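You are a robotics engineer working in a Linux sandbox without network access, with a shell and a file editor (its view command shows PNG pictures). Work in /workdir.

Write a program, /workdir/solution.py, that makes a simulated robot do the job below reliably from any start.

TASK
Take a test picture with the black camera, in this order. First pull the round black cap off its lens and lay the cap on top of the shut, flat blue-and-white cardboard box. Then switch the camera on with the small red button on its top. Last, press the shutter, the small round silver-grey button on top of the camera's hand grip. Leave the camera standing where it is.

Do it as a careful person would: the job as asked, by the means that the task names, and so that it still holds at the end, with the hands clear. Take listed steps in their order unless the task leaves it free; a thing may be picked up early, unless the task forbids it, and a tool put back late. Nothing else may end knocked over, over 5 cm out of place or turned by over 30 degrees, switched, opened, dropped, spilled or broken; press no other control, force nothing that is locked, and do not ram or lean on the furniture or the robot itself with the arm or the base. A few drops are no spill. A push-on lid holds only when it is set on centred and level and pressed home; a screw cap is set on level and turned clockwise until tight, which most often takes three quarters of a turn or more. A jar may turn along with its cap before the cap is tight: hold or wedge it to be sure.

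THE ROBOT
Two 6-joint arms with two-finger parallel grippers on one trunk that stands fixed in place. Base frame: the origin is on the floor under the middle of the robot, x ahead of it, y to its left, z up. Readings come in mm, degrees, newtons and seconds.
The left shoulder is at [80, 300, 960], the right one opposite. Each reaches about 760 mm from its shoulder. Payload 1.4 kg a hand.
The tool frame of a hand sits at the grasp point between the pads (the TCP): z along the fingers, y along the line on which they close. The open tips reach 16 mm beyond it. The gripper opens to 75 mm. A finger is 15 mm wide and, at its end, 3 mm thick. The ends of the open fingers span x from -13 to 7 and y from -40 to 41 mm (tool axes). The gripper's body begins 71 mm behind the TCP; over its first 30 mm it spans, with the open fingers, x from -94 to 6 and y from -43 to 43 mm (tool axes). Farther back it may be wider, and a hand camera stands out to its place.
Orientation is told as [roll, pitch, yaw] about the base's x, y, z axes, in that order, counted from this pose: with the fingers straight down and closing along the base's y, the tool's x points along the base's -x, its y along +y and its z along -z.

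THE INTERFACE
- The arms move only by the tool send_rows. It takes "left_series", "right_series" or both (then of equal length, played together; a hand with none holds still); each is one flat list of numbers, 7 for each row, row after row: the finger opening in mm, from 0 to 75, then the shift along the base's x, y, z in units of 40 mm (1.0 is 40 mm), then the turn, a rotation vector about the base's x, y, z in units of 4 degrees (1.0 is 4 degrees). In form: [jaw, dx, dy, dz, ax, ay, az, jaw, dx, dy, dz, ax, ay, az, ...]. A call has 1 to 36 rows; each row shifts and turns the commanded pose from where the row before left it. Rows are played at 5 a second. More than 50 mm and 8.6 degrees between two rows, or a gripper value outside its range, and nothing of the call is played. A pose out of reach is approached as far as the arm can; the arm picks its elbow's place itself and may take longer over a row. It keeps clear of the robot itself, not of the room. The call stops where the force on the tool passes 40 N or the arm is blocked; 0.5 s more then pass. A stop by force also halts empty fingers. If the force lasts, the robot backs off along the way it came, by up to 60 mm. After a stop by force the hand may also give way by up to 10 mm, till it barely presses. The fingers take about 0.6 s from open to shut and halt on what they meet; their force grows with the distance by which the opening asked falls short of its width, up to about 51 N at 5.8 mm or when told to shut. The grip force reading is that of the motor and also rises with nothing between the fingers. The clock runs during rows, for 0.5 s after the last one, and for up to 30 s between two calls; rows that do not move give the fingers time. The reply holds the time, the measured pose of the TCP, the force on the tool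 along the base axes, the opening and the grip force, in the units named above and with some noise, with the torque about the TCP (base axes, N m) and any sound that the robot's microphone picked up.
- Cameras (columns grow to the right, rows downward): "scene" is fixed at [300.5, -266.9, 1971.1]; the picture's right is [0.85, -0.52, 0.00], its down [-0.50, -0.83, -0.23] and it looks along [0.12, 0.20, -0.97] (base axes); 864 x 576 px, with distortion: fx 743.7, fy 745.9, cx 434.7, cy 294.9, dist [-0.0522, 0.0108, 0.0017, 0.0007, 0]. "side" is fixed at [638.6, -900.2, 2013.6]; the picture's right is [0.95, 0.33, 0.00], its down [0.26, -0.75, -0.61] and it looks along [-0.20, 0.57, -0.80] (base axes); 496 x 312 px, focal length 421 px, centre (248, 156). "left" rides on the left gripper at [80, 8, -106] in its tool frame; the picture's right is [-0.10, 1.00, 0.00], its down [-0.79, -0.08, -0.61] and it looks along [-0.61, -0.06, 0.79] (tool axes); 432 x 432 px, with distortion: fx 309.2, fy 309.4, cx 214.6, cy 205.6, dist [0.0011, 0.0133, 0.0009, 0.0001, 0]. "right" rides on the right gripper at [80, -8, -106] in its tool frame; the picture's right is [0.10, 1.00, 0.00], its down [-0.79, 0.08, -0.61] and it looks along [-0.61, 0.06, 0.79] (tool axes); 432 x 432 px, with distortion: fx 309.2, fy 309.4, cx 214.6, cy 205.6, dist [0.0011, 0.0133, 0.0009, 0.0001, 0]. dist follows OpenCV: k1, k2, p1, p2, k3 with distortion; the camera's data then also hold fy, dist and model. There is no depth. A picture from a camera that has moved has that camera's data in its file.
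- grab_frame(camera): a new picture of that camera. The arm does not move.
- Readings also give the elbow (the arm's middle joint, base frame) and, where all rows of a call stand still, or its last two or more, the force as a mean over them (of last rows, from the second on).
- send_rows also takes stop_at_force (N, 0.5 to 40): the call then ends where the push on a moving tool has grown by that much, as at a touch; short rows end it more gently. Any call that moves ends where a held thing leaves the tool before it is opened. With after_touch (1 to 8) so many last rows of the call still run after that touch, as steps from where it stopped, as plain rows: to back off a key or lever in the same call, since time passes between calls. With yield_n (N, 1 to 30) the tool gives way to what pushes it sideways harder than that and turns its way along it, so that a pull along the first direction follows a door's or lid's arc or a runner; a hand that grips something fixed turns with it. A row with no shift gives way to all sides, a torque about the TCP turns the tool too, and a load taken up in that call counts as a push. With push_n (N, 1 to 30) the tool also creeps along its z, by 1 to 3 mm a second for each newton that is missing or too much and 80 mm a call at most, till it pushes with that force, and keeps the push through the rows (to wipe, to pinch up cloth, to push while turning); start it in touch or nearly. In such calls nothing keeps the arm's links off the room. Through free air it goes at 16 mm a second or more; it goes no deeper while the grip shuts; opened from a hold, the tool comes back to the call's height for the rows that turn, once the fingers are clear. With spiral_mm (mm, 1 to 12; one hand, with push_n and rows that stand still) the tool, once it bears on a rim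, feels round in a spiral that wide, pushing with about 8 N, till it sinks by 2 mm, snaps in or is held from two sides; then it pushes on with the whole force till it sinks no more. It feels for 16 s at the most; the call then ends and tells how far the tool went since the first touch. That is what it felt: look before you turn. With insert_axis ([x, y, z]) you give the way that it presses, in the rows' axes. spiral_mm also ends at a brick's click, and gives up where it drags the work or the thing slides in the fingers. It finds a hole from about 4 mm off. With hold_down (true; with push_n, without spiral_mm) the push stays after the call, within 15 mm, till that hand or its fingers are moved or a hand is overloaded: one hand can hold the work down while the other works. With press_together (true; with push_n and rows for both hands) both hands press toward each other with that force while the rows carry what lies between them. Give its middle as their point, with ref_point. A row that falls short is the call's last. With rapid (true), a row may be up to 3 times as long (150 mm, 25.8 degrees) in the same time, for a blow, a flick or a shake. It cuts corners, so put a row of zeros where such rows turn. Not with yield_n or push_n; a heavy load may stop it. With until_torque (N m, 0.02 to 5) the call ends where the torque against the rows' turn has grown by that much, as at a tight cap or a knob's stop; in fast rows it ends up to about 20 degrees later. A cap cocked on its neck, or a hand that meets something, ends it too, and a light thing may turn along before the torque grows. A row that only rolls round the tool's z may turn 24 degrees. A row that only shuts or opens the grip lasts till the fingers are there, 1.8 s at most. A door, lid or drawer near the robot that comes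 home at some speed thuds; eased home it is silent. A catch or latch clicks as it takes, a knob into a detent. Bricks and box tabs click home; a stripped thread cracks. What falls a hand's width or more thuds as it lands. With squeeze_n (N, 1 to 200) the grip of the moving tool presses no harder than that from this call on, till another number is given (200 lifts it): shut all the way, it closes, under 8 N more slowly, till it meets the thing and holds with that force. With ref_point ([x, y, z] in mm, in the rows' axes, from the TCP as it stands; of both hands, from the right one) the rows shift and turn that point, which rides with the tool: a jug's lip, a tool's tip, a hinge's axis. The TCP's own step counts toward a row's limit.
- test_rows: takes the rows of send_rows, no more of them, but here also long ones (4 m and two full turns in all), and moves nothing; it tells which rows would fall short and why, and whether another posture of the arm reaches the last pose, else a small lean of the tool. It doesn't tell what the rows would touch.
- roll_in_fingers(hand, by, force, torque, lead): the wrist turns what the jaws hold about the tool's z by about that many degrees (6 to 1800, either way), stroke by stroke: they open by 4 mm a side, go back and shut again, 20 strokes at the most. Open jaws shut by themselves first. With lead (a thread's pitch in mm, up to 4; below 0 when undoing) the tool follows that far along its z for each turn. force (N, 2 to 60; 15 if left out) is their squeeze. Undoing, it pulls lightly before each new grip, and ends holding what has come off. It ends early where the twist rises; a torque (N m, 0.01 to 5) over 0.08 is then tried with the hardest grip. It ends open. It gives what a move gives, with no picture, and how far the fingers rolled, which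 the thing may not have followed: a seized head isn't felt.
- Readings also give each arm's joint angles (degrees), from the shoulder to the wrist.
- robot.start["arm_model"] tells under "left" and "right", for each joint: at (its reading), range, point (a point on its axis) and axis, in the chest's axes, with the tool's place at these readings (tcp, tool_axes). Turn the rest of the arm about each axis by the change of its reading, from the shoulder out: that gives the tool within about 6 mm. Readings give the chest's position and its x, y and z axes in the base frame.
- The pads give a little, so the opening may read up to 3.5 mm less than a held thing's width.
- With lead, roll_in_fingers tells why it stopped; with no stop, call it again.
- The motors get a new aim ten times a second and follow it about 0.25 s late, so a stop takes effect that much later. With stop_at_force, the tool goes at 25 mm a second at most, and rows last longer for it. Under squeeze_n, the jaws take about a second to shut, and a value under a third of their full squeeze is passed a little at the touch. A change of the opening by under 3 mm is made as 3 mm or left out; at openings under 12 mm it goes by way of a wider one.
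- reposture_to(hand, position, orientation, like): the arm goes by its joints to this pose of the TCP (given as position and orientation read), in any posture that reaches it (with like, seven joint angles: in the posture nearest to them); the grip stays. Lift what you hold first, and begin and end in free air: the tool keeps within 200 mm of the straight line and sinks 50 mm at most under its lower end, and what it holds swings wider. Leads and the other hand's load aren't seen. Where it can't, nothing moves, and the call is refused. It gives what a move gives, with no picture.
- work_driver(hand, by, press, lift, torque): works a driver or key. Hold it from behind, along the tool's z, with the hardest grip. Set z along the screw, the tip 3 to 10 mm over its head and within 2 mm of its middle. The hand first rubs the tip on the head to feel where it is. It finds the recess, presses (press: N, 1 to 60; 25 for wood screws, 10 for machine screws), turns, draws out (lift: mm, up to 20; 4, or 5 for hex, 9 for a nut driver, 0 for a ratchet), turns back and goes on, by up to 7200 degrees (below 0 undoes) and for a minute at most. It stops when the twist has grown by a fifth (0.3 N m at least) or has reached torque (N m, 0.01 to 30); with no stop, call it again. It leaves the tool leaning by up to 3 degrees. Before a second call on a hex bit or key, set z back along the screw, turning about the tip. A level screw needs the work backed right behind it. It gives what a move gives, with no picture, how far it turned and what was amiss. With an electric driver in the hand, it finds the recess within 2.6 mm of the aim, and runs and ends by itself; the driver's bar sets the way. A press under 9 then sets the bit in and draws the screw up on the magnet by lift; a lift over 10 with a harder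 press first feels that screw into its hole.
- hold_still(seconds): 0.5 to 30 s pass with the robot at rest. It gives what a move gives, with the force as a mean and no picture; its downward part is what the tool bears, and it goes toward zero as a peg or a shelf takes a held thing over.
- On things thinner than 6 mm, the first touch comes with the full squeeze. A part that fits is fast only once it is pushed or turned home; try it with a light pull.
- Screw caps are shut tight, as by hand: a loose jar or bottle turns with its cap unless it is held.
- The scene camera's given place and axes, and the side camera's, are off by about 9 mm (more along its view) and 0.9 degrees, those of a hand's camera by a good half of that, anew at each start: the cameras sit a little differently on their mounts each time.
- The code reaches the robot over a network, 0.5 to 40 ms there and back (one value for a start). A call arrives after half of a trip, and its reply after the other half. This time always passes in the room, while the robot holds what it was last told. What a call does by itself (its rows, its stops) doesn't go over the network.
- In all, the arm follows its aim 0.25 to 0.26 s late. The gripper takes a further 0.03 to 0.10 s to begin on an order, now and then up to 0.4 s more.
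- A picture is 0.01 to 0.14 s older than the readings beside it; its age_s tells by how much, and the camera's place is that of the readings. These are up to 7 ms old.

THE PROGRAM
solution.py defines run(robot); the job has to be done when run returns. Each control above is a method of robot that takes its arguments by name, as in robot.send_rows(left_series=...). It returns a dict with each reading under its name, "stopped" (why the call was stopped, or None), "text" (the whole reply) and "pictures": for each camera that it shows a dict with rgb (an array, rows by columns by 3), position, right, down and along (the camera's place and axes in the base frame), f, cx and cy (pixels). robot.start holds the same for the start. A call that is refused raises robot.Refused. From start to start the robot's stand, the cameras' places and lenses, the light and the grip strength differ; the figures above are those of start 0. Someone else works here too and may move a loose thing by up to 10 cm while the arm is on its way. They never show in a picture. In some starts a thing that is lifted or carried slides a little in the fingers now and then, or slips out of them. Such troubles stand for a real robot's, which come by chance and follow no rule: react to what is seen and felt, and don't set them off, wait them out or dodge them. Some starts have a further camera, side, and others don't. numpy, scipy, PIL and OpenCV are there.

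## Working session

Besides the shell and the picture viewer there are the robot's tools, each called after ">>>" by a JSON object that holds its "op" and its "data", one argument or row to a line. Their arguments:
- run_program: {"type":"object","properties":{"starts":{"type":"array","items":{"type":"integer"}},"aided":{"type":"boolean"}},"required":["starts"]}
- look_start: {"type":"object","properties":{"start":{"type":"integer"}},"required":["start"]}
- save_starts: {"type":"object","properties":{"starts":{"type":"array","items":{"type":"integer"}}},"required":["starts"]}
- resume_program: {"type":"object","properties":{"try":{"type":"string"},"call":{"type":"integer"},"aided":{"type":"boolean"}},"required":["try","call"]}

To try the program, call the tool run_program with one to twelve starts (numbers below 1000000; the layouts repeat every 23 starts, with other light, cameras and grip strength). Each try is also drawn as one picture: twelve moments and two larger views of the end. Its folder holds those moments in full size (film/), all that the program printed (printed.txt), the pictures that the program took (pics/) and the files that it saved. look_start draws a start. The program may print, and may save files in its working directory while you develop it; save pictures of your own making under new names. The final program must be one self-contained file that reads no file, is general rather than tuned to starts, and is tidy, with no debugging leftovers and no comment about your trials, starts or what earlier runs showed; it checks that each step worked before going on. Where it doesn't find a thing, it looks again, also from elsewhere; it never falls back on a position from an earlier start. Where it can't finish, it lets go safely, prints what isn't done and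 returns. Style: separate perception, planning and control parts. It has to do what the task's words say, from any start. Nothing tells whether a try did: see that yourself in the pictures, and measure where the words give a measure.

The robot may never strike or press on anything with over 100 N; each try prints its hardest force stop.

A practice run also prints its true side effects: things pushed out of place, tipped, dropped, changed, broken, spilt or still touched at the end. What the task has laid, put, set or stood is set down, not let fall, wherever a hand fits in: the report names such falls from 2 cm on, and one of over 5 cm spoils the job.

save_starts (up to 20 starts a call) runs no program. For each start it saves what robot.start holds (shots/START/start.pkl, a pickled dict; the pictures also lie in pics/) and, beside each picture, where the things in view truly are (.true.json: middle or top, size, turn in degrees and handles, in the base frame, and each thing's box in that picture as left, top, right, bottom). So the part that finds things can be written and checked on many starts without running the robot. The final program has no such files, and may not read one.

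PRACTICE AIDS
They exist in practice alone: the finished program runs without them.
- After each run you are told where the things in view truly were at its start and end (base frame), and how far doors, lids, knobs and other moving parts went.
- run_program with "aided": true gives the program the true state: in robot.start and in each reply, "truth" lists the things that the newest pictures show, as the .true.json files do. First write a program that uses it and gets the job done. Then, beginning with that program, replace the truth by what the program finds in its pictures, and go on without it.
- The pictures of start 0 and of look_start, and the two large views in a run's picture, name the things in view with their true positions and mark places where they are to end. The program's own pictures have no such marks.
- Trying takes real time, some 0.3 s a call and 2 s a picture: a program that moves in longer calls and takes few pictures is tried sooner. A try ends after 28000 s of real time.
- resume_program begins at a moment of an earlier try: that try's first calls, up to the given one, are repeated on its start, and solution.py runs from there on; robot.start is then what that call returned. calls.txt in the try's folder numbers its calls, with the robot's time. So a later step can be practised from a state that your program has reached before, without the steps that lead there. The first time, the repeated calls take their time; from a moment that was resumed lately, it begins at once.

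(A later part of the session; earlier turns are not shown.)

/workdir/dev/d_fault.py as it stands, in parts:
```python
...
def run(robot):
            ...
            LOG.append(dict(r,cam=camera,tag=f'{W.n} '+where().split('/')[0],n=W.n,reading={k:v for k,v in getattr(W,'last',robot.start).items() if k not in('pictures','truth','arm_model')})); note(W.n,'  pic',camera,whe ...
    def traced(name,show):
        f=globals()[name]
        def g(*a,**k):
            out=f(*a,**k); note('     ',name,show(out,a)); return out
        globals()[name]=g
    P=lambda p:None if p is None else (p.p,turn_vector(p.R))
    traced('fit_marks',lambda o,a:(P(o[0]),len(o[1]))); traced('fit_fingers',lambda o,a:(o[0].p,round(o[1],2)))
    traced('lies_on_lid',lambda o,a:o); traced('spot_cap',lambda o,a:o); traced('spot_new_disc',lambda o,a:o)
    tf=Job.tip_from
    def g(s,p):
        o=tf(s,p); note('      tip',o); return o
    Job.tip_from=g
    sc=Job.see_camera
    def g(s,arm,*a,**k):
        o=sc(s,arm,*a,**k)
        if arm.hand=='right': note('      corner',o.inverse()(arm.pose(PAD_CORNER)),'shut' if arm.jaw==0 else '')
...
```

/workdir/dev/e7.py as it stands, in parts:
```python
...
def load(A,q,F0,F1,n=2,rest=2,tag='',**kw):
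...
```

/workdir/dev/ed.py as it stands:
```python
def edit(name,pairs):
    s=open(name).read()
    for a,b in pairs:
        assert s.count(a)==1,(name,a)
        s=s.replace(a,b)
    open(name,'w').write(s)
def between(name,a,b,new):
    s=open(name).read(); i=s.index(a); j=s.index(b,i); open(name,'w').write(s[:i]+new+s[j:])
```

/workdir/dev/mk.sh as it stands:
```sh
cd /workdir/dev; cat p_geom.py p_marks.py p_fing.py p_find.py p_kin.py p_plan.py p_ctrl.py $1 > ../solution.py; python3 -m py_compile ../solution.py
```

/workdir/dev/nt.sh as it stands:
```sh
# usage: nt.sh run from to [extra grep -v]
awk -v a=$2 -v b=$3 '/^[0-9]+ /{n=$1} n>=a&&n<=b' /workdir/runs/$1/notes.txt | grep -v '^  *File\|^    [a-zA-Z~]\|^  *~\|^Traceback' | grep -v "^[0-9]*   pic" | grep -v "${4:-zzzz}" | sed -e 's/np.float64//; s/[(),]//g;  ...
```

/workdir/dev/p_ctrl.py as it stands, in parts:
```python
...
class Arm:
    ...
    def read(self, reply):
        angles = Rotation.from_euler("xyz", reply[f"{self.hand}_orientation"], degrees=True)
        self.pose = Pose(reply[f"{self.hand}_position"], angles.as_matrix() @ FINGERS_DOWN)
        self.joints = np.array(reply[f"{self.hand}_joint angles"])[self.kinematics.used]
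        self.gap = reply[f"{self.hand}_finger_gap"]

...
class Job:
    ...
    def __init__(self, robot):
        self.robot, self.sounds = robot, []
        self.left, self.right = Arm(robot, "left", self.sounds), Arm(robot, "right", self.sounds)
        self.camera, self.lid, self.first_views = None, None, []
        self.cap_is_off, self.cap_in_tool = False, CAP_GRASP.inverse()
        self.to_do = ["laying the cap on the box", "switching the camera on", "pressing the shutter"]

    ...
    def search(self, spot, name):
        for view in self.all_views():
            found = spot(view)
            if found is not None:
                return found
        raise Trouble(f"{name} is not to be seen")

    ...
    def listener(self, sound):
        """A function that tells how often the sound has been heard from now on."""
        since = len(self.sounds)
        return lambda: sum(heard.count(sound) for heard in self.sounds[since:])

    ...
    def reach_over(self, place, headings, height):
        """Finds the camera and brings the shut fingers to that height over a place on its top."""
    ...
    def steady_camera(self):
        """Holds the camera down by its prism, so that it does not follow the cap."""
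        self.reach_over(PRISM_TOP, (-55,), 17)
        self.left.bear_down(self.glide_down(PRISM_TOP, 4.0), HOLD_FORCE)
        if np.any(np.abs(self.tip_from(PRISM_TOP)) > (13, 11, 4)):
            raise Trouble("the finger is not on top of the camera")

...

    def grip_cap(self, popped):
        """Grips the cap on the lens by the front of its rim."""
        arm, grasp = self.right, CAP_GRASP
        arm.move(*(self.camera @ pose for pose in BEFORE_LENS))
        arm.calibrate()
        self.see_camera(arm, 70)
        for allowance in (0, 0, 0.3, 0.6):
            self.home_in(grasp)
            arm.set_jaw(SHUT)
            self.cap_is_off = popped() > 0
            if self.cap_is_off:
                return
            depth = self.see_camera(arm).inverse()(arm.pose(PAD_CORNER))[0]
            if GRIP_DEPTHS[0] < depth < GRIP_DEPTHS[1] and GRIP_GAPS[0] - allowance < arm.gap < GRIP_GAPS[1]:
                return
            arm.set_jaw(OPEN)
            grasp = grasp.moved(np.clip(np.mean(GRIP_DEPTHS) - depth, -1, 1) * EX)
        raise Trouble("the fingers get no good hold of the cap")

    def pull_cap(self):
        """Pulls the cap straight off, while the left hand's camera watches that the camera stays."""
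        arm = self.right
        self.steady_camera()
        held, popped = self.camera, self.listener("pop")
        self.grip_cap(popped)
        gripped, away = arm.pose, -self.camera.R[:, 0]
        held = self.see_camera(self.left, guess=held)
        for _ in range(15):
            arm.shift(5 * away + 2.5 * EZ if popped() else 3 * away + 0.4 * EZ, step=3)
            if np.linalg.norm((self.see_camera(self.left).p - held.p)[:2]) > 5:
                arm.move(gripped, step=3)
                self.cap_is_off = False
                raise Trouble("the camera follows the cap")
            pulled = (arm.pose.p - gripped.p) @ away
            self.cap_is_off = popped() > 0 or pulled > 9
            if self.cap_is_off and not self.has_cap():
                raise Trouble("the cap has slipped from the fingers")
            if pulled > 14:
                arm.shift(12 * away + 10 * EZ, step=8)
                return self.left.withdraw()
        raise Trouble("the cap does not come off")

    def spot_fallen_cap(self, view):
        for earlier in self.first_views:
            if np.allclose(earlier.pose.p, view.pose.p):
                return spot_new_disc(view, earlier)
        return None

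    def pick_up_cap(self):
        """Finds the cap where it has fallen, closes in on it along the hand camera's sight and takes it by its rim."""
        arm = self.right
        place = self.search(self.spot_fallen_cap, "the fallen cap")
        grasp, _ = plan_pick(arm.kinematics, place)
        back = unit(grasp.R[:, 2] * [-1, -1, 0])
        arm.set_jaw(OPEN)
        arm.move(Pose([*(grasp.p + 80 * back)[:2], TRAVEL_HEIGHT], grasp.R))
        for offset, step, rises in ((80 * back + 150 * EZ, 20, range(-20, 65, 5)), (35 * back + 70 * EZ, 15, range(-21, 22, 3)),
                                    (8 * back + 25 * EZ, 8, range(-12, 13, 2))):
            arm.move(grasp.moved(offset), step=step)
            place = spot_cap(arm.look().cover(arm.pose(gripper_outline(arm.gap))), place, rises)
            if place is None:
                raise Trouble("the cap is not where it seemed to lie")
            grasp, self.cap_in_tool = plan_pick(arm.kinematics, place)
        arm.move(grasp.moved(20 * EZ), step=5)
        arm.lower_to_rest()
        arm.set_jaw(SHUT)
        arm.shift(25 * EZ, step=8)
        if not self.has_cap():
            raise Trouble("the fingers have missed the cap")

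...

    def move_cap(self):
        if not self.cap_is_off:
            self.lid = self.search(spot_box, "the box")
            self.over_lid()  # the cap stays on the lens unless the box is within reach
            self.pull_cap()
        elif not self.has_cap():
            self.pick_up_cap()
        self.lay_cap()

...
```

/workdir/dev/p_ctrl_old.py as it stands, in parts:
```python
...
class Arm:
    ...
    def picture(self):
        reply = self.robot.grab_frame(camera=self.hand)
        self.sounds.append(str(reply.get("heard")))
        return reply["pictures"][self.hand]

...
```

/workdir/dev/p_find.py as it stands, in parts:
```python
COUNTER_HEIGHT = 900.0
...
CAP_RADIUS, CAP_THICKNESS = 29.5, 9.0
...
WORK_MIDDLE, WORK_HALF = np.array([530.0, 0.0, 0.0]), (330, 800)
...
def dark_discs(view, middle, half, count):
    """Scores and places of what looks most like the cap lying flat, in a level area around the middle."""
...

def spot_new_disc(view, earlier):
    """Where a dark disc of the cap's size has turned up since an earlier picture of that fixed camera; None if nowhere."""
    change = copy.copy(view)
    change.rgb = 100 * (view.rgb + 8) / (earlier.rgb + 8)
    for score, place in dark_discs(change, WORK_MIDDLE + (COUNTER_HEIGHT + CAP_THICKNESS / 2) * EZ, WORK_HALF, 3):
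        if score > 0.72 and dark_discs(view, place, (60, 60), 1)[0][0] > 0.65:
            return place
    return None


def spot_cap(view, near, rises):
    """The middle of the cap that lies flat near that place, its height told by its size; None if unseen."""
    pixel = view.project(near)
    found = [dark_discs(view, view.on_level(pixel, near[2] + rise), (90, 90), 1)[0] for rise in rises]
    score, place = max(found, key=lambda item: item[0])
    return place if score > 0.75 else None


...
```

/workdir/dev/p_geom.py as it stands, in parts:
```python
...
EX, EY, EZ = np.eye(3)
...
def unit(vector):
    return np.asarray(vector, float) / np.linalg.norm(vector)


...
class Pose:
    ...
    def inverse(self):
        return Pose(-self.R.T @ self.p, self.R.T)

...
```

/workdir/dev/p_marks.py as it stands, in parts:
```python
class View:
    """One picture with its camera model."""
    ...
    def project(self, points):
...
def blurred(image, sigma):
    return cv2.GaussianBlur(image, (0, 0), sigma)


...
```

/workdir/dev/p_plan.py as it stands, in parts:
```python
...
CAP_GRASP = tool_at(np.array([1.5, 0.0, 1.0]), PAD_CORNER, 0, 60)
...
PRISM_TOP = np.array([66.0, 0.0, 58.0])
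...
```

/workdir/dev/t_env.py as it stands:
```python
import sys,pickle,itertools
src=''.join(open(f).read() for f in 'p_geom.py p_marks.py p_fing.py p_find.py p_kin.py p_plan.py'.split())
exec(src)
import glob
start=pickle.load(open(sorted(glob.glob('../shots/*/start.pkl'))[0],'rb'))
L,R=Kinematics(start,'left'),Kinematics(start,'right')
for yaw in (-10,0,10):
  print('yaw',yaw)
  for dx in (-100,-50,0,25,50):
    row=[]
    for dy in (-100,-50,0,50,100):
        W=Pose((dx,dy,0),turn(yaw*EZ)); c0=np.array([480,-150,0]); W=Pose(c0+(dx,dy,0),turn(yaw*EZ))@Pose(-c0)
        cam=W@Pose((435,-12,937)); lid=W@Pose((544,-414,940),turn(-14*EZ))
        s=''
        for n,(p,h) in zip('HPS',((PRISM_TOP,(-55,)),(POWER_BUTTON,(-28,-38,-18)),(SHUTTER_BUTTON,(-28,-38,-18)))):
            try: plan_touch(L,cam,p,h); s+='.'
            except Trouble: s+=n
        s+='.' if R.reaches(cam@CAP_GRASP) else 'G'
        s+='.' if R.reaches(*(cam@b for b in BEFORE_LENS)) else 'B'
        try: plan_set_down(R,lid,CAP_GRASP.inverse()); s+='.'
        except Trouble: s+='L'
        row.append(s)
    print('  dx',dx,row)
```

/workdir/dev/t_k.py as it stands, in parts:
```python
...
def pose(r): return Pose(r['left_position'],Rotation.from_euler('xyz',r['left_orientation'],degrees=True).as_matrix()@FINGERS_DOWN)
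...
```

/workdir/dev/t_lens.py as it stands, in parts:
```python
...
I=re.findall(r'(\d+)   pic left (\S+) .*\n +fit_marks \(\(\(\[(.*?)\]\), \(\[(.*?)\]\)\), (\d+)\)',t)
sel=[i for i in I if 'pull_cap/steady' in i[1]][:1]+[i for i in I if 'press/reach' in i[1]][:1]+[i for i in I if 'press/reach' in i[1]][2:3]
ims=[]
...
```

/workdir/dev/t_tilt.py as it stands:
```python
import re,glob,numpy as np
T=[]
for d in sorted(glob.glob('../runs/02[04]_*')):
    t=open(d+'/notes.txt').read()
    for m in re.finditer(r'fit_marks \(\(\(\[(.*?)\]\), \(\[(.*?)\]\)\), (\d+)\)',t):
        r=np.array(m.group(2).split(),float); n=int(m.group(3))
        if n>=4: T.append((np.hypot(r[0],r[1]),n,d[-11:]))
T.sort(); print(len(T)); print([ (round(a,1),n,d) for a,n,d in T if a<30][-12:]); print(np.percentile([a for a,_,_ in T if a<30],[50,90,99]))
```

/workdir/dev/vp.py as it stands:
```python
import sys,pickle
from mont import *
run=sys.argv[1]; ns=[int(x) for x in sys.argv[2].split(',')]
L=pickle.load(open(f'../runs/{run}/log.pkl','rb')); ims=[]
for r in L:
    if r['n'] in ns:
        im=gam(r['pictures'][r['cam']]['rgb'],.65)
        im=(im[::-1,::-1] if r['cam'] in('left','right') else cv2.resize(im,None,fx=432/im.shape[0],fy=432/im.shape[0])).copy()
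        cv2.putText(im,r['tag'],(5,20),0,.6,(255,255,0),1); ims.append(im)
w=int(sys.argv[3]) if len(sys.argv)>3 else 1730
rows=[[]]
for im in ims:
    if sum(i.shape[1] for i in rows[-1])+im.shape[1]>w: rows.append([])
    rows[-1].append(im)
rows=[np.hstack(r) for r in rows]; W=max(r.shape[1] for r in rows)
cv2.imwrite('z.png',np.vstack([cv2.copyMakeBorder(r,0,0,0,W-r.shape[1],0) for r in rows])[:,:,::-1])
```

```bash
cd /workdir/dev; sed -i "s/m.group(2).split()/m.group(2).replace(',',' ').split()/" t_tilt.py; python3 t_tilt.py; for h in "-55,-47" "-55,-63"; do echo $h; sed "s/(-55,)/($h)/" t_env.py > t_env2.py; python3 t_env2.py | grep H; done; python3 vp.py 024_start75 79,83,99,103
```

```text
767
[(np.float64(7.4), 5, '024_start76'), (np.float64(7.4), 5, '024_start76'), (np.float64(7.4), 5, '024_start76'), (np.float64(7.4), 8, '024_start76'), (np.float64(7.4), 5, '024_start76'), (np.float64(7.4), 5, '024_start76'), (np.float64(7.4), 5, '024_start76'), (np.float64(7.4), 6, '024_start76'), (np.float64(7.5), 6, '024_start76'), (np.float64(7.5), 6, '024_start76'), (np.float64(7.5), 6, '024_start76'), (np.float64(7.5), 6, '024_start76')]
[2.83196045 5.05877585 7.40319805]
-55,-47
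  dx 25 ['H.....', '......', '......', '......', '......']
  dx 50 ['H.....', 'H.....', '......', '......', '......']
  dx 50 ['H.....', '......', '......', '......', '......']
-55,-63
  dx 0 ['H.....', '......', '......', '......', '......']
  dx 25 ['H.....', 'H.....', '......', '......', '......']
  dx 50 ['H.....', 'H.....', 'H.....', '......', '......']
  dx 50 ['H.....', '......', '......', '......', '......']
```

View /workdir/dev/z.png

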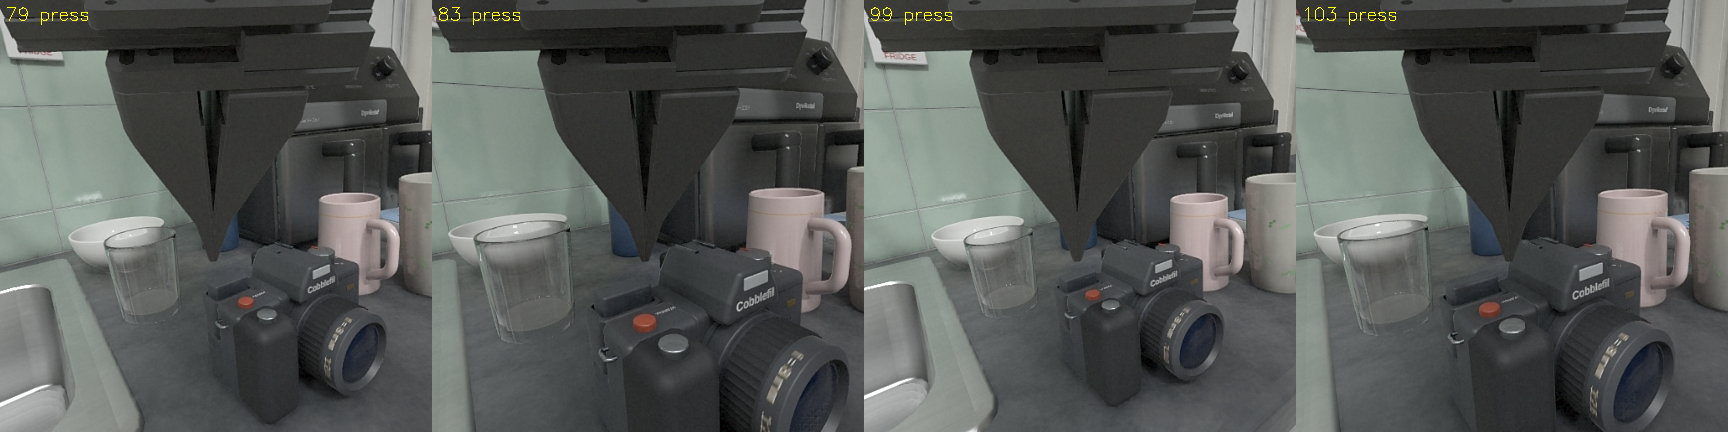

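```bash
cd /workdir/dev; cat > t_on.py <<'E'
import pickle,sys
src=''.join(open(f).read() for f in 'p_geom.py'.split()); exec(src)
rows=[]
for run,c in (('024_start75',(451,40,960)),('024_start76',(501,-60,960)),('024_start77',(501,-10,960))):
    L=[r for r in pickle.load(open(f'../runs/{run}/log.pkl','rb')) if r['cam']=='scene' and 'press' in r['tag']]
    ims=[]
    for r in L:
        v=View(r['pictures']['scene']); u,w=v.project(np.array(c,float)).round().astype(int)
        ims.append(cv2.resize(v.rgb[w-55:w+55,u-55:u+55],None,fx=3,fy=3,interpolation=cv2.INTER_CUBIC))
    g=lambda a:(255*np.clip(a/255,0,1)**.6)
    rows.append(np.hstack([g(ims[0]),g(ims[1]),np.clip(128+4*(ims[1]-ims[0]),0,255)]))
cv2.imwrite('z.png',np.vstack(rows)[:,:,::-1].astype(np.uint8))
E
python3 t_on.py; python3 - <<'E'
import pickle
L=pickle.load(open('/workdir/runs/023_start1/log.pkl','rb'))
for r in (L[3],L[-1]):
    print([t for t in r.get('truth',[]) if t['name'] in ('camera','camera power button','shutter button')])
E
grep "click" ../runs/024_start75/notes.txt | cut -c1-250
```

```text
[{'name': 'camera power button', 'centre': [497.0, -8.0, 973.0], 'handles': [[497.0, -8.0, 976.0]], 'moves': 'slides', 'axis': [0.0, 0.0, -1.0], 'now': -0.0, 'shut_open': [0.0, 2.0]}, {'name': 'shutter button', 'centre': [474.0, -8.0, 973.0], 'handles': [[474.0, -8.0, 976.0]], 'moves': 'slides', 'axis': [0.0, 0.0, -1.0], 'now': -0.0, 'shut_open': [0.0, 2.0]}, {'name': 'camera', 'centre': [501.0, -60.0, 948.0], 'size': [151.0, 82.0, 96.0], 'yaw': -90.0, 'tilt': 0, 'foot_top_z': [900.0, 996.0]}]
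[{'name': 'camera power button', 'centre': [497.0, -8.0, 973.0], 'handles': [[497.0, -8.0, 976.0]], 'moves': 'slides', 'axis': [0.0, 0.0, -1.0], 'now': -0.0, 'shut_open': [0.0, 2.0]}, {'name': 'shutter button', 'centre': [474.0, -8.0, 973.0], 'handles': [[474.0, -8.0, 976.0]], 'moves': 'slides', 'axis': [0.0, 0.0, -1.0], 'now': -0.0, 'shut_open': [0.0, 2.0]}, {'name': 'camera', 'centre': [501.0, -60.0, 948.0], 'size': [151.0, 82.0, 96.0], 'yaw': -90.0, 'tilt': 0, 'foot_top_z': [900.0, 996.0]}]
92 l press/bear_down t 122.7 at [443.2  94.9 988.9] F [0.7 0.4 6.2] gap 0.0 q [28. 14. 90. 42. 89.  1.]  click
112 l press/bear_down t 148.4 at [419.1  95.3 988.6] F [-2.2  1.   4.3] gap 0.0 q [29. 10. 95. 41. 90.  2.]  clickTraceback (most recent call last):
  File "/workdir/dev/t_on.py", line 8, in <module>
    v=View(r['pictures']['scene']); u,w=v.project(np.array(c,float)).round().astype(int)
      ^^^^
NameError: name 'View' is not defined
```

View /workdir/dev/z.png

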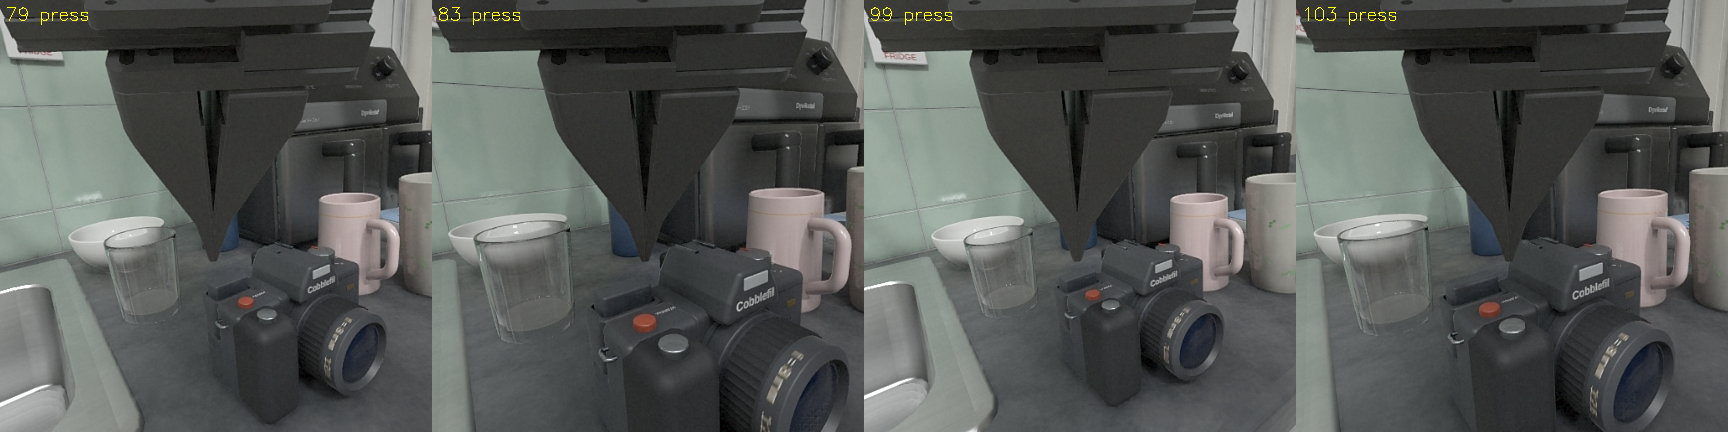

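```bash
cd /workdir/dev; sed -i "s/'p_geom.py'.split/'p_geom.py p_marks.py'.split/" t_on.py; python3 t_on.py
```

```text
(no output)
```

View /workdir/dev/z.png

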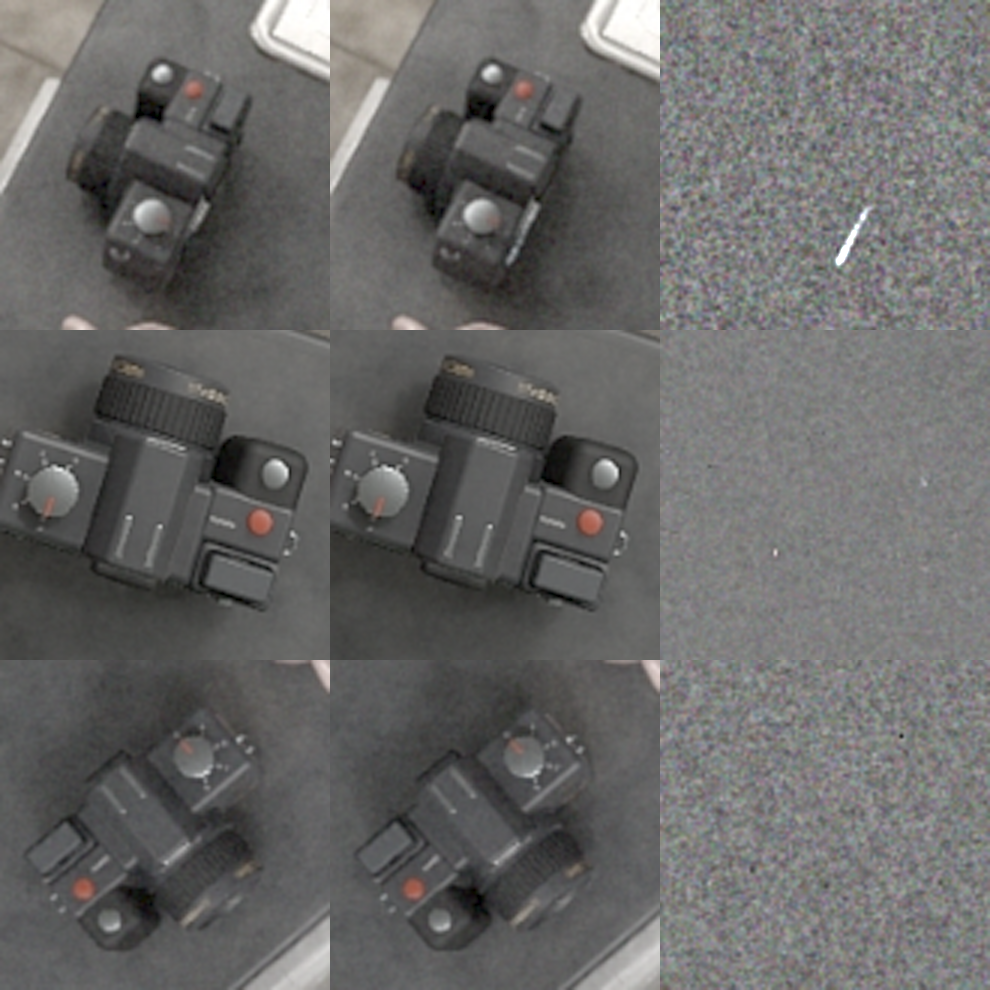

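```bash
cd /workdir/dev; cat > t_on2.py <<'E'
import pickle,sys,glob
src=''.join(open(f).read() for f in 'p_geom.py p_marks.py'.split()); exec(src)
for d in sorted(glob.glob('../runs/02[04]_*')):
    n=int(d.split('start')[1]); r=n%23
    c=np.array((385,38,937) if r in(0,3,6) else (435,-62,937) if r in (1,4,7,9) else (435,-12,937),float)
    A=pickle.load(open(d+'/log.pkl','rb'))
    L=[r for r in A if r['cam']=='scene' and 'press' in r['tag']]
    if len(L)<2: continue
    a,b=(View(r['pictures']['scene']) for r in L[:2])
    scr=c+(100,-20,0); s=unit(a.pose.p-scr); u,w=a.project(scr).round().astype(int)
    diff=blurred(b.grey-a.grey,1.0)[w-30:w+30,u-30:u+30]
    side=[r['pictures']['side'] for r in A if r['cam']=='side']
    print(d[-11:],'back facing %.2f'%s[0],'rise %.0f'%diff.max(),'side',round(unit(np.array(side[0]['position'])-scr)[0],2) if side else None)
E
python3 t_on2.py; ls ../runs/024_start75/film
```

```text
020_start54 back facing -0.23 rise 4 side None
020_start57 back facing 0.04 rise 56 side None
020_start58 back facing 0.03 rise 44 side None
020_start59 back facing -0.03 rise 4 side None
020_start60 back facing -0.18 rise 5 side None
020_start61 back facing -0.08 rise 6 side None
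020_start63 back facing -0.15 rise 3 side None
020_start64 back facing -0.15 rise 2 side None
020_start65 back facing -0.07 rise 3 side None
024_start66 back facing 0.11 rise 66 side -0.49
024_start67 back facing -0.02 rise 17 side -0.31
024_start68 back facing -0.12 rise 2 side -0.01
024_start69 back facing -0.19 rise 5 side 0.01
024_start70 back facing -0.16 rise 13 side -0.23
024_start71 back facing -0.21 rise 8 side 0.01
024_start72 back facing -0.03 rise 3 side -0.18
024_start73 back facing 0.04 rise 46 side -0.09
024_start74 back facing -0.03 rise 4 side 0.06
024_start75 back facing 0.05 rise 54 side -0.34
024_start76 back facing -0.04 rise 4 side 0.06
024_start77 back facing -0.19 rise 4 side -0.48
00_0s.png
01_8s.png
02_15s.png
03_33s.png
04_50s.png
05_64s.png
06_76s.png
07_93s.png
08_106s.png
09_126s.png
10_139s.png
11_158s.png
```

```bash
cd /workdir/dev; cat > t_on3.py <<'E'
import pickle,sys,glob
src=''.join(open(f).read() for f in 'p_geom.py p_marks.py'.split()); exec(src)
d='../runs/024_start66'
a=View([r for r in pickle.load(open(d+'/log.pkl','rb')) if r['cam']=='scene'][0]['pictures']['scene'])
fs=sorted(glob.glob(d+'/film/*.png')); ims=[]
for f in (fs[1],fs[8],fs[-1]):
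    im=cv2.imread(f); k=im.shape[1]/a.size[0]; u,w=(a.project(np.array([500,-12,950.]))*k).round().astype(int); h=int(70*k)
    c=cv2.resize(im[max(w-h,0):w+h,max(u-h,0):u+h],(420,420),interpolation=cv2.INTER_CUBIC); c=(255*(c/255)**.6).astype(np.uint8)
    cv2.putText(c,f.split('/')[-1],(5,20),0,.6,(0,255,255),1); ims.append(c)
cv2.imwrite('z.png',np.hstack(ims))
E
python3 t_on3.py
```

```text
(no output)
```

View /workdir/dev/z.png

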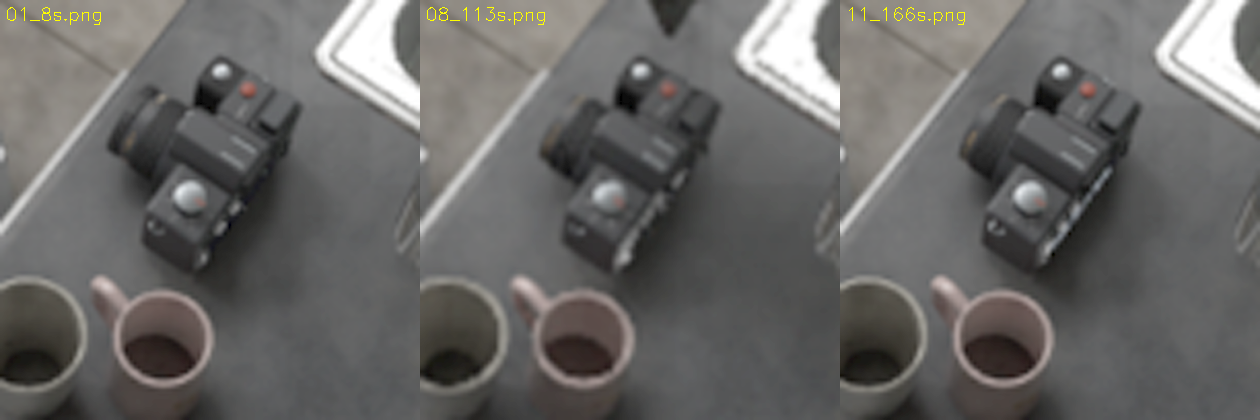

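```bash
cd /workdir/dev; cp p_ctrl.py p_ctrl_024.py; cp p_find.py p_find_024.py; python3 - <<'E'
from ed import *
between('p_find.py',"def spot_new_disc(","def spot_cap(",
'''def spot_fallen_cap(view, first_views):
    """Where the cap lies on the counter; None if unseen.

    A fixed camera sees it small, so there it must also be new since that camera's first picture.
    """
    level = WORK_MIDDLE + (COUNTER_HEIGHT + CAP_THICKNESS / 2) * EZ
    first = next((first for first in first_views if np.allclose(first.pose.p, view.pose.p)), None)
    if first is None:
        score, place = dark_discs(view, level, WORK_HALF, 1)[0]
        return place if score > 0.8 else None
    change = copy.copy(view)
    change.rgb = 100 * (view.rgb + 8) / (first.rgb + 8)
    for score, place in dark_discs(change, level, WORK_HALF, 3):
        if score > 0.72 and dark_discs(view, place, (60, 60), 1)[0][0] > 0.65:
            return place
    return None


''')
between('p_ctrl.py',"    def spot_fallen_cap(self, view):","    def pick_up_cap(","")
edit('p_ctrl.py',[
('self.search(self.spot_fallen_cap, "the fallen cap")','self.search(lambda view: spot_fallen_cap(view, self.first_views), "the fallen cap")'),
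("self.reach_over(PRISM_TOP, (-55,), 17)","self.reach_over(PRISM_TOP, (-55, -47), 17)"),
("        self.cap_is_off, self.cap_in_tool = False, CAP_GRASP.inverse()\n","        self.cap_is_off, self.cap_in_tool, self.popped = False, CAP_GRASP.inverse(), self.listener(\"pop\")\n"),
("def grip_cap(self, popped):","def grip_cap(self):"),
("            self.cap_is_off = popped() > 0\n            if self.cap_is_off:\n                return\n","            self.cap_is_off = self.popped() > 0\n            if self.cap_is_off:\n                return\n"),
("""        held, popped = self.camera, self.listener("pop")
        self.grip_cap(popped)
""","""        held = self.camera
        self.grip_cap()
"""),
("2.5 * EZ if popped() else","2.5 * EZ if self.popped() else"),
("""                self.cap_is_off = False
""","""                self.cap_is_off, self.popped = False, self.listener("pop")
"""),
("self.cap_is_off = popped() > 0 or pulled > 9","self.cap_is_off = self.popped() > 0 or pulled > 9"),
("""    def move_cap(self):
""","""    def move_cap(self):
        self.cap_is_off |= self.popped() > 0
"""),
])
for f in ('d_wrap.py','d_fault.py'):
    edit(f,[("traced('spot_new_disc'","traced('spot_fallen_cap'")])
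E
sh mk.sh d_fault.py; echo built
```

```text
built
```

>>> {"op": "run_program", "data": {
  "starts": [5,3,7],
  "aided": true
}}

```text
start 5: the program ran to its end; ended at 173 s after 150 calls; force stops 0; side effects: none; picture: runs/025_start5/film.png
truly, at the start (base frame, mm): lens focus ring middle [457.0, -12.0, 937.0], turned to 0.0 degrees (shut 0.0, open 90.0); camera box middle [544.0, -414.0, 918.0], turned -104.0 degrees; camera power button middle [497.0, 42.0, 973.0], slid to -0.0 (shut 0.0, open 2.0); shutter button middle [474.0, 42.0, 973.0], slid to -0.0 (shut 0.0, open 2.0); rinse button middle [377.0, -296.0, 754.0], slid to -0.0 (shut 0.0, open 2.0); start button middle [377.0, -339.0, 756.0], slid to -0.0 (shut 0.0, open 2.0); washer power button middle [377.0, -376.0, 768.0], slid to -0.0 (shut 0.0, open 2.0); soak button middle [377.0, -259.0, 754.0], slid to -0.0 (shut 0.0, open 2.0); hot button middle [377.0, -222.0, 754.0], slid to -0.0 (shut 0.0, open 2.0); program dial middle [369.0, -461.0, 771.0], turned to 0.0 degrees (shut 0.0, open 324.0); latte mug middle [471.0, -207.0, 964.0], turned 166.0 degrees; camera box lid middle [544.0, -414.0, 939.0], turned to -0.0 degrees (shut 0.0, open 150.0); tea mug middle [541.0, -152.0, 954.0], turned 167.0 degrees; soap drawer middle [442.0, -46.0, 791.0], slid to 0.0 (shut 0.0, open 190.0); lens cap middle [435.0, -12.0, 937.0], turned -90.0 degrees; mode dial middle [512.0, -54.0, 978.0], turned to 0.0 degrees (shut 0.0, open 200.0)
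truly, at the end (base frame, mm): lens focus ring middle [457.0, -12.0, 937.0], turned to 0.0 degrees (shut 0.0, open 90.0); camera box middle [544.0, -414.0, 918.0], turned -104.0 degrees; camera power button middle [497.0, 42.0, 973.0], slid to -0.0 (shut 0.0, open 2.0); shutter button middle [474.0, 42.0, 973.0], slid to -0.0 (shut 0.0, open 2.0); latte mug middle [471.0, -207.0, 964.0], turned 166.0 degrees; lens cap middle [468.0, 92.0, 905.0], turned -75.0 degrees; tea mug middle [541.0, -152.0, 954.0], turned 167.0 degrees; mode dial middle [512.0, -54.0, 978.0], turned to 0.0 degrees (shut 0.0, open 200.0); camera battery middle [524.0, 39.0, 962.0], turned -90.0 degrees; camera box lid middle [544.0, -414.0, 939.0], turned to -0.0 degrees (shut 0.0, open 150.0); camera middle [501.0, -10.0, 948.0], turned -90.0 degrees; soap drawer middle [442.0, -46.0, 791.0], slid to 0.0 (shut 0.0, open 190.0); left heat dial middle [712.0, -246.0, 1192.0], turned to 0.0 degrees (shut 0.0, open 300.0); program dial middle [369.0, -461.0, 771.0], turned to 0.0 degrees (shut 0.0, open 324.0); fryer timer dial middle [706.0, -354.0, 1192.0], turned to 0.0 degrees (shut 0.0, open 300.0); tumbler middle [670.0, 60.0, 946.0], turned -90.0 degrees
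truly, parts that move: lens focus ring turns from 0 (shut) to 90 (open) degrees: 0 at the start, 0 to 0 on the way, 0 at the end; camera power button slides from 0 (shut) to 2 (open) mm: -0 at the start, -0 to -0 on the way, -0 at the end; shutter button slides from 0 (shut) to 2 (open) mm: -0 at the start, -0 to -0 on the way, -0 at the end; rinse button slides from 0 (shut) to 2 (open) mm: -0 at the start, -0 to -0 on the way, -0 at the end; start button slides from 0 (shut) to 2 (open) mm: -0 at the start, -0 to -0 on the way, -0 at the end; washer power button slides from 0 (shut) to 2 (open) mm: -0 at the start, -0 to -0 on the way, -0 at the end; soak button slides from 0 (shut) to 2 (open) mm: -0 at the start, -0 to -0 on the way, -0 at the end; hot button slides from 0 (shut) to 2 (open) mm: -0 at the start, -0 to -0 on the way, -0 at the end
MODE aside
Trying again: staged.
Trying again: the fallen cap is not to be seen.
Trying again: the fallen cap is not to be seen.
Trying again: the fallen cap is not to be seen.
Giving up: the fallen cap is not to be seen. Not done: laying the cap on the box; switching the camera on; pressing the shutter.

start 3: the program ran to its end; ended at 210 s after 195 calls; force stops 0; side effects: none; picture: runs/025_start3/film.png
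truly, at the start (base frame, mm): lens focus ring middle [407.0, 38.0, 937.0], turned to 0.0 degrees (shut 0.0, open 90.0); camera box middle [494.0, -364.0, 918.0], turned -104.0 degrees; camera power button middle [447.0, 92.0, 973.0], slid to -0.0 (shut 0.0, open 2.0); shutter button middle [424.0, 92.0, 973.0], slid to -0.0 (shut 0.0, open 2.0); washer power button middle [327.0, -326.0, 768.0], slid to -0.0 (shut 0.0, open 2.0); start button middle [327.0, -289.0, 756.0], slid to -0.0 (shut 0.0, open 2.0); rinse button middle [327.0, -246.0, 754.0], slid to -0.0 (shut 0.0, open 2.0); program dial middle [319.0, -411.0, 771.0], turned to 0.0 degrees (shut 0.0, open 324.0); soak button middle [327.0, -209.0, 754.0], slid to -0.0 (shut 0.0, open 2.0); hot button middle [327.0, -172.0, 754.0], slid to -0.0 (shut 0.0, open 2.0); latte mug middle [421.0, -157.0, 964.0], turned 166.0 degrees; camera box lid middle [494.0, -364.0, 939.0], turned to -0.0 degrees (shut 0.0, open 150.0); lens cap middle [385.0, 38.0, 937.0], turned -90.0 degrees; camera battery middle [474.0, 89.0, 962.0], turned -90.0 degrees; tea mug middle [491.0, -102.0, 954.0], turned 167.0 degrees; camera middle [451.0, 40.0, 948.0], turned -90.0 degrees
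truly, at the end (base frame, mm): lens focus ring middle [407.0, 37.0, 937.0], turned to 7.7 degrees (shut 0.0, open 90.0); camera box middle [494.0, -364.0, 918.0], turned -104.0 degrees; camera power button middle [447.0, 91.0, 973.0], slid to -0.0 (shut 0.0, open 2.0); shutter button middle [424.0, 91.0, 973.0], slid to -0.0 (shut 0.0, open 2.0); latte mug middle [421.0, -157.0, 964.0], turned 166.0 degrees; lens cap middle [391.0, 154.0, 905.0], turned -116.0 degrees; camera battery middle [474.0, 89.0, 962.0], turned -89.0 degrees; camera box lid middle [494.0, -364.0, 939.0], turned to -0.0 degrees (shut 0.0, open 150.0); tea mug middle [491.0, -102.0, 954.0], turned 167.0 degrees; camera middle [451.0, 39.0, 948.0], turned -89.0 degrees; mode dial middle [462.0, -4.0, 978.0], turned to 0.0 degrees (shut 0.0, open 200.0); fryer timer dial middle [656.0, -304.0, 1192.0], turned to 0.0 degrees (shut 0.0, open 300.0); left heat dial middle [662.0, -196.0, 1192.0], turned to 0.0 degrees (shut 0.0, open 300.0); program dial middle [319.0, -411.0, 771.0], turned to 0.0 degrees (shut 0.0, open 324.0); tumbler middle [620.0, 110.0, 946.0], turned -90.0 degrees; left fryer drawer middle [678.0, -241.0, 992.0], slid to 0.0 (shut 0.0, open 200.0)
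truly, parts that move: lens focus ring turns from 0 (shut) to 90 (open) degrees: 0 at the start, 0 to 7.9 on the way, 7.7 at the end; camera power button slides from 0 (shut) to 2 (open) mm: -0 at the start, -0 to -0 on the way, -0 at the end; shutter button slides from 0 (shut) to 2 (open) mm: -0 at the start, -0 to -0 on the way, -0 at the end; washer power button slides from 0 (shut) to 2 (open) mm: -0 at the start, -0 to -0 on the way, -0 at the end; start button slides from 0 (shut) to 2 (open) mm: -0 at the start, -0 to -0 on the way, -0 at the end; rinse button slides from 0 (shut) to 2 (open) mm: -0 at the start, -0 to -0 on the way, -0 at the end; program dial turns from 0 (shut) to 324 (open) degrees: 0 at the start, 0 to 0 on the way, 0 at the end; soak button slides from 0 (shut) to 2 (open) mm: -0 at the start, -0 to -0 on the way, -0 at the end
MODE aside
Trying again: staged.
Trying again: the fallen cap is not to be seen.
Trying again: the fallen cap is not to be seen.
Trying again: the fallen cap is not to be seen.
Giving up: the fallen cap is not to be seen. Not done: laying the cap on the box; switching the camera on; pressing the shutter.

start 7: the program ran to its end; ended at 109 s after 89 calls; force stops 3, the hardest at 40 N; side effects: none; picture: runs/025_start7/film.png
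truly, at the start (base frame, mm): lens focus ring middle [457.0, -62.0, 937.0], turned to 0.0 degrees (shut 0.0, open 90.0); camera box middle [544.0, -464.0, 918.0], turned -104.0 degrees; camera power button middle [497.0, -8.0, 973.0], slid to -0.0 (shut 0.0, open 2.0); shutter button middle [474.0, -8.0, 973.0], slid to -0.0 (shut 0.0, open 2.0); soak button middle [377.0, -309.0, 754.0], slid to -0.0 (shut 0.0, open 2.0); hot button middle [377.0, -272.0, 754.0], slid to -0.0 (shut 0.0, open 2.0); rinse button middle [377.0, -346.0, 754.0], slid to -0.0 (shut 0.0, open 2.0); start button middle [377.0, -389.0, 756.0], slid to -0.0 (shut 0.0, open 2.0); washer power button middle [377.0, -426.0, 768.0], slid to -0.0 (shut 0.0, open 2.0); latte mug middle [471.0, -257.0, 964.0], turned 166.0 degrees; program dial middle [369.0, -511.0, 771.0], turned to 0.0 degrees (shut 0.0, open 324.0); soap drawer middle [442.0, -96.0, 791.0], slid to 0.0 (shut 0.0, open 190.0); tea mug middle [541.0, -202.0, 954.0], turned 167.0 degrees; lens cap middle [435.0, -62.0, 937.0], turned -90.0 degrees; camera box lid middle [544.0, -464.0, 939.0], turned to -0.0 degrees (shut 0.0, open 150.0); mode dial middle [512.0, -104.0, 978.0], turned to 0.0 degrees (shut 0.0, open 200.0)
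truly, at the end (base frame, mm): lens focus ring middle [457.0, -62.0, 937.0], turned to 0.0 degrees (shut 0.0, open 90.0); camera box middle [544.0, -464.0, 918.0], turned -104.0 degrees; camera power button middle [497.0, -8.0, 973.0], slid to -0.0 (shut 0.0, open 2.0); shutter button middle [474.0, -8.0, 973.0], slid to -0.0 (shut 0.0, open 2.0); latte mug middle [471.0, -257.0, 964.0], turned 166.0 degrees; mode dial middle [512.0, -104.0, 978.0], turned to 0.0 degrees (shut 0.0, open 200.0); tea mug middle [541.0, -202.0, 954.0], turned 167.0 degrees; camera middle [501.0, -60.0, 948.0], turned -90.0 degrees; lens cap middle [443.0, 57.0, 905.0], turned -82.0 degrees; camera box lid middle [544.0, -464.0, 939.0], turned to -0.0 degrees (shut 0.0, open 150.0); camera battery middle [525.0, -11.0, 962.0], turned -90.0 degrees; soap drawer middle [442.0, -96.0, 791.0], slid to 0.0 (shut 0.0, open 190.0); program dial middle [369.0, -511.0, 771.0], turned to 0.0 degrees (shut 0.0, open 324.0); left heat dial middle [712.0, -296.0, 1192.0], turned to 0.0 degrees (shut 0.0, open 300.0); left fryer drawer middle [728.0, -341.0, 992.0], slid to 0.0 (shut 0.0, open 200.0); fryer timer dial middle [706.0, -404.0, 1192.0], turned to 0.0 degrees (shut 0.0, open 300.0)
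truly, parts that move: lens focus ring turns from 0 (shut) to 90 (open) degrees: 0 at the start, 0 to 0 on the way, 0 at the end; camera power button slides from 0 (shut) to 2 (open) mm: -0 at the start, -0 to -0 on the way, -0 at the end; shutter button slides from 0 (shut) to 2 (open) mm: -0 at the start, -0 to -0 on the way, -0 at the end; soak button slides from 0 (shut) to 2 (open) mm: -0 at the start, -0 to -0 on the way, -0 at the end; hot button slides from 0 (shut) to 2 (open) mm: -0 at the start, -0 to -0 on the way, -0 at the end; rinse button slides from 0 (shut) to 2 (open) mm: -0 at the start, -0 to -0 on the way, -0 at the end; start button slides from 0 (shut) to 2 (open) mm: -0 at the start, -0 to -0 on the way, -0 at the end; washer power button slides from 0 (shut) to 2 (open) mm: -0 at the start, -0 to -0 on the way, -0 at the end
MODE aside
Trying again: staged.
Trying again: the right arm was stopped: stopped in row 6 (right hand): the force on the tool passed its limit at 40 N (the readings are from after the stop); the commanded pose is now the measured one.
Trying again: the right arm was stopped: stopped in row 1 (right hand): the force on the tool passed its limit at 40 N (the readings are from after the stop); the commanded pose is now the measured one.
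Trying again: the right arm was stopped: stopped in row 3 (right hand): the force on the tool passed its limit at 40 N (the readings are from after the stop); the commanded pose is now the measured one.
Giving up: the fallen cap is not to be seen. Not done: laying the cap on the box; switching the camera on; pressing the shutter.
```

```bash
cd /workdir/dev; sh nt.sh 025_start3 20 90 "^ *fit_marks" | sed 's/pull_cap\///' | cut -c1-140
```

```text
 tip [0.8 -0.1 5.2]
21 l steady_camera/bear_down [446.9 39.1 1011.2] F [-1.3 1.4 8.3] gap 0.0 q [32. 22. 76. 49. 78. -22.] 
 tip [-2.1 1.8 -1.2]
23 r grip_cap [313.7 39.7 948.] F [-0.3 -0.5 1.1] gap 75.0 q [70. 15. 110. 22. 148. 54.] 
 fit_fingers [-1.2 1.6 -6.7] 0.51
 corner [-52.8 -1.6 10.] 
26 r grip_cap/home_in [338.2 40.4 940.7] F [-0.9 0.1 1.4] gap 75.0 q [66. 16. 111. 15. 143. 48.] 
 corner [-30.7 0.8 1.7] 
28 r grip_cap/home_in [356.3 36.3 937.6] F [-2.6 -2.8 0.] gap 75.0 q [63. 17. 111. 12. 141. 45.] 
 corner [-13.2 -3.6 -2.4] 
30 r grip_cap/home_in [368. 39.4 941.7] F [-1.7 -2.6 0.] gap 75.0 q [62. 18. 109. 12. 140. 44.] 
 corner [-1.2 -0.4 1.3] 
32 r grip_cap/home_in [371.8 40. 941.] F [-2.2 -2.5 -0.7] gap 75.0 q [61. 18. 109. 11. 140. 43.] 
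 corner [2.8 0.2 0.6] 
34 r grip_cap/home_in [371.9 40.9 941.8] F [-0.8 -2.6 -0.3] gap 75.0 q [61. 18. 108. 12. 140. 43.] 
 corner [3.2 0.8 1.4] 
36 r grip_cap/home_in [371.2 41.4 941.8] F [-0.5 -1. -0.5] gap 75.0 q [61. 18. 108. 12. 140. 43.] 
 corner [3.1 0.8 1.4] 
38 r grip_cap/home_in [370.4 42.1 942.3] F [1.1 0. 0.9] gap 75.0 q [61. 18. 108. 12. 140. 44.] 
 corner [3.1 0.7 1.6] 
40 r grip_cap/home_in [368.6 42.3 941.8] F [0.3 0.7 0.1] gap 75.0 q [62. 18. 108. 12. 140. 44.] 
 corner [1.2 0.9 1.2] 
42 r grip_cap/home_in/nudge [368.6 42.2 941.8] F [0.7 0.5 -0.2] gap 75.0 q [62. 18. 108. 12. 140. 44.] 
 corner [1.1 0.9 1.1] 
44 r grip_cap/home_in/nudge [368.9 41.5 941.5] F [0.8 1.8 0.9] gap 75.0 q [61. 18. 108. 12. 140. 44.] 
 corner [1.1 0.7 0.9] 
46 r grip_cap/home_in/nudge [369.2 40.8 942.1] F [0.5 0.7 0.3] gap 75.0 q [62. 18. 108. 12. 141. 44.] 
 corner [1.7 -0.6 1.7] 
48 r grip_cap/set_jaw [368.2 40.2 940.6] F [1. 1.3 0.8] gap 57.8 q [62. 18. 108. 12. 140. 44.] 
 corner [0.2 -0. 0.1] shut
50 r grip_cap/set_jaw [368.4 39.5 940.5] F [1. -0.9 0.5] gap 74.9 q [62. 18. 108. 12. 141. 44.] 
51 r grip_cap/home_in [340.7 40.9 937.4] F [1.6 4.1 -0.2] gap 74.9 q [65. 17. 110. 16. 142. 48.] 
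 corner [-27. 0.7 -2.7] 
53 r grip_cap/home_in [357. 37.4 940.9] F [0.4 4.1 -0.9] gap 74.9 q [63. 16. 110. 12. 141. 45.] 
 corner [-12.6 -1.7 0.6] 
55 r grip_cap/home_in [368.5 36.4 944.8] F [-1.6 -2.2 -0.1] gap 74.9 q [61. 16. 110. 11. 140. 43.] 
 corner [-1.3 -2.7 4.3] 
57 r grip_cap/home_in [372.6 39.1 943.4] F [-3. -4. -0.2] gap 74.9 q [61. 17. 109. 10. 139. 43.] 
 corner [3.4 -0.1 2.9] 
59 r grip_cap/set_jaw [373.6 39.7 943.3] F [-1. 0.5 0.5] gap 58.2 q [61. 18. 109. 10. 140. 42.] 
 corner [5.4 -0.1 2.] shut
61 r grip_cap/set_jaw [373.8 39.6 943.3] F [-0.4 -2.5 -1.4] gap 75.0 q [61. 18. 109. 10. 140. 42.] 
62 r grip_cap/home_in [343. 45.4 939.7] F [2.1 3.6 -1.] gap 75.0 q [65. 17. 109. 16. 141. 48.] 
 corner [-24.5 4.7 -2.1] 
64 r grip_cap/home_in [354.4 37.6 942.4] F [0.8 4.1 0.3] gap 75.0 q [63. 17. 109. 15. 141. 46.] 
 corner [-14.7 -1.4 0.8] 
66 r grip_cap/home_in [367.1 36. 943.6] F [-0.2 -1.4 -0.1] gap 75.0 q [61. 17. 109. 13. 139. 44.] 
 corner [-2.3 -3.3 2.1] 
68 r grip_cap/home_in [370.8 39.6 947.3] F [-2.2 -3.8 0.7] gap 75.0 q [61. 17. 108. 12. 139. 43.] 
 corner [1.8 0.4 5.9] 
70 r grip_cap/home_in [371.7 41. 942.3] F [-0.9 -3.7 1.1] gap 75.0 q [61. 18. 108. 12. 139. 43.] 
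 corner [2.4 1.8 1.] 
72 r grip_cap/home_in/nudge [372. 40.8 942.5] F [-2. -2.6 -0.3] gap 75.0 q [61. 18. 108. 12. 139. 43.] 
 corner [2.4 1.7 1.] 
74 r grip_cap/home_in/nudge [372.4 40.3 942.5] F [-1.1 -1.4 -0.6] gap 75.0 q [61. 18. 108. 12. 139. 43.] 
 corner [3.3 0.9 1.1] 
76 r grip_cap/home_in [371.9 40.9 942.8] F [0.1 -0.5 0.3] gap 75.0 q [61. 18. 108. 12. 139. 43.] 
 corner [3.3 0.9 1.1] 
78 r grip_cap/home_in [371.2 40.9 942.2] F [0.9 0.7 0.8] gap 75.0 q [61. 18. 108. 12. 139. 44.] 
 corner [3.1 0.7 0.8] 
80 r grip_cap/home_in [370.1 40.5 941.5] F [2.1 2.4 0.5] gap 75.0 q [61. 18. 108. 12. 139. 44.] 
 corner [2.4 -0.1 -0.4] 
82 r grip_cap/set_jaw [369.6 39.9 940.4] F [1.5 1.1 -0.1] gap 57.4 q [61. 18. 108. 12. 139. 44.] pop
84 r shift [365.3 39.7 939.8] F [2.1 2.1 -1.2] gap 57.4 q [62. 18. 108. 13. 140. 44.] 
86 r shift [360.4 40.1 942.1] F [2.8 3. -0.7] gap 57.4 q [62. 17. 108. 14. 140. 45.] 
88 r shift [355.4 39.9 944.4] F [2.4 3. -0.6] gap 57.4 q [63. 17. 108. 16. 140. 46.] 
90 r shift [341.9 37.3 949.3] F [1.8 0.8 -3.3] gap 57.4 q [65. 15. 108. 20. 141. 48.] 
```

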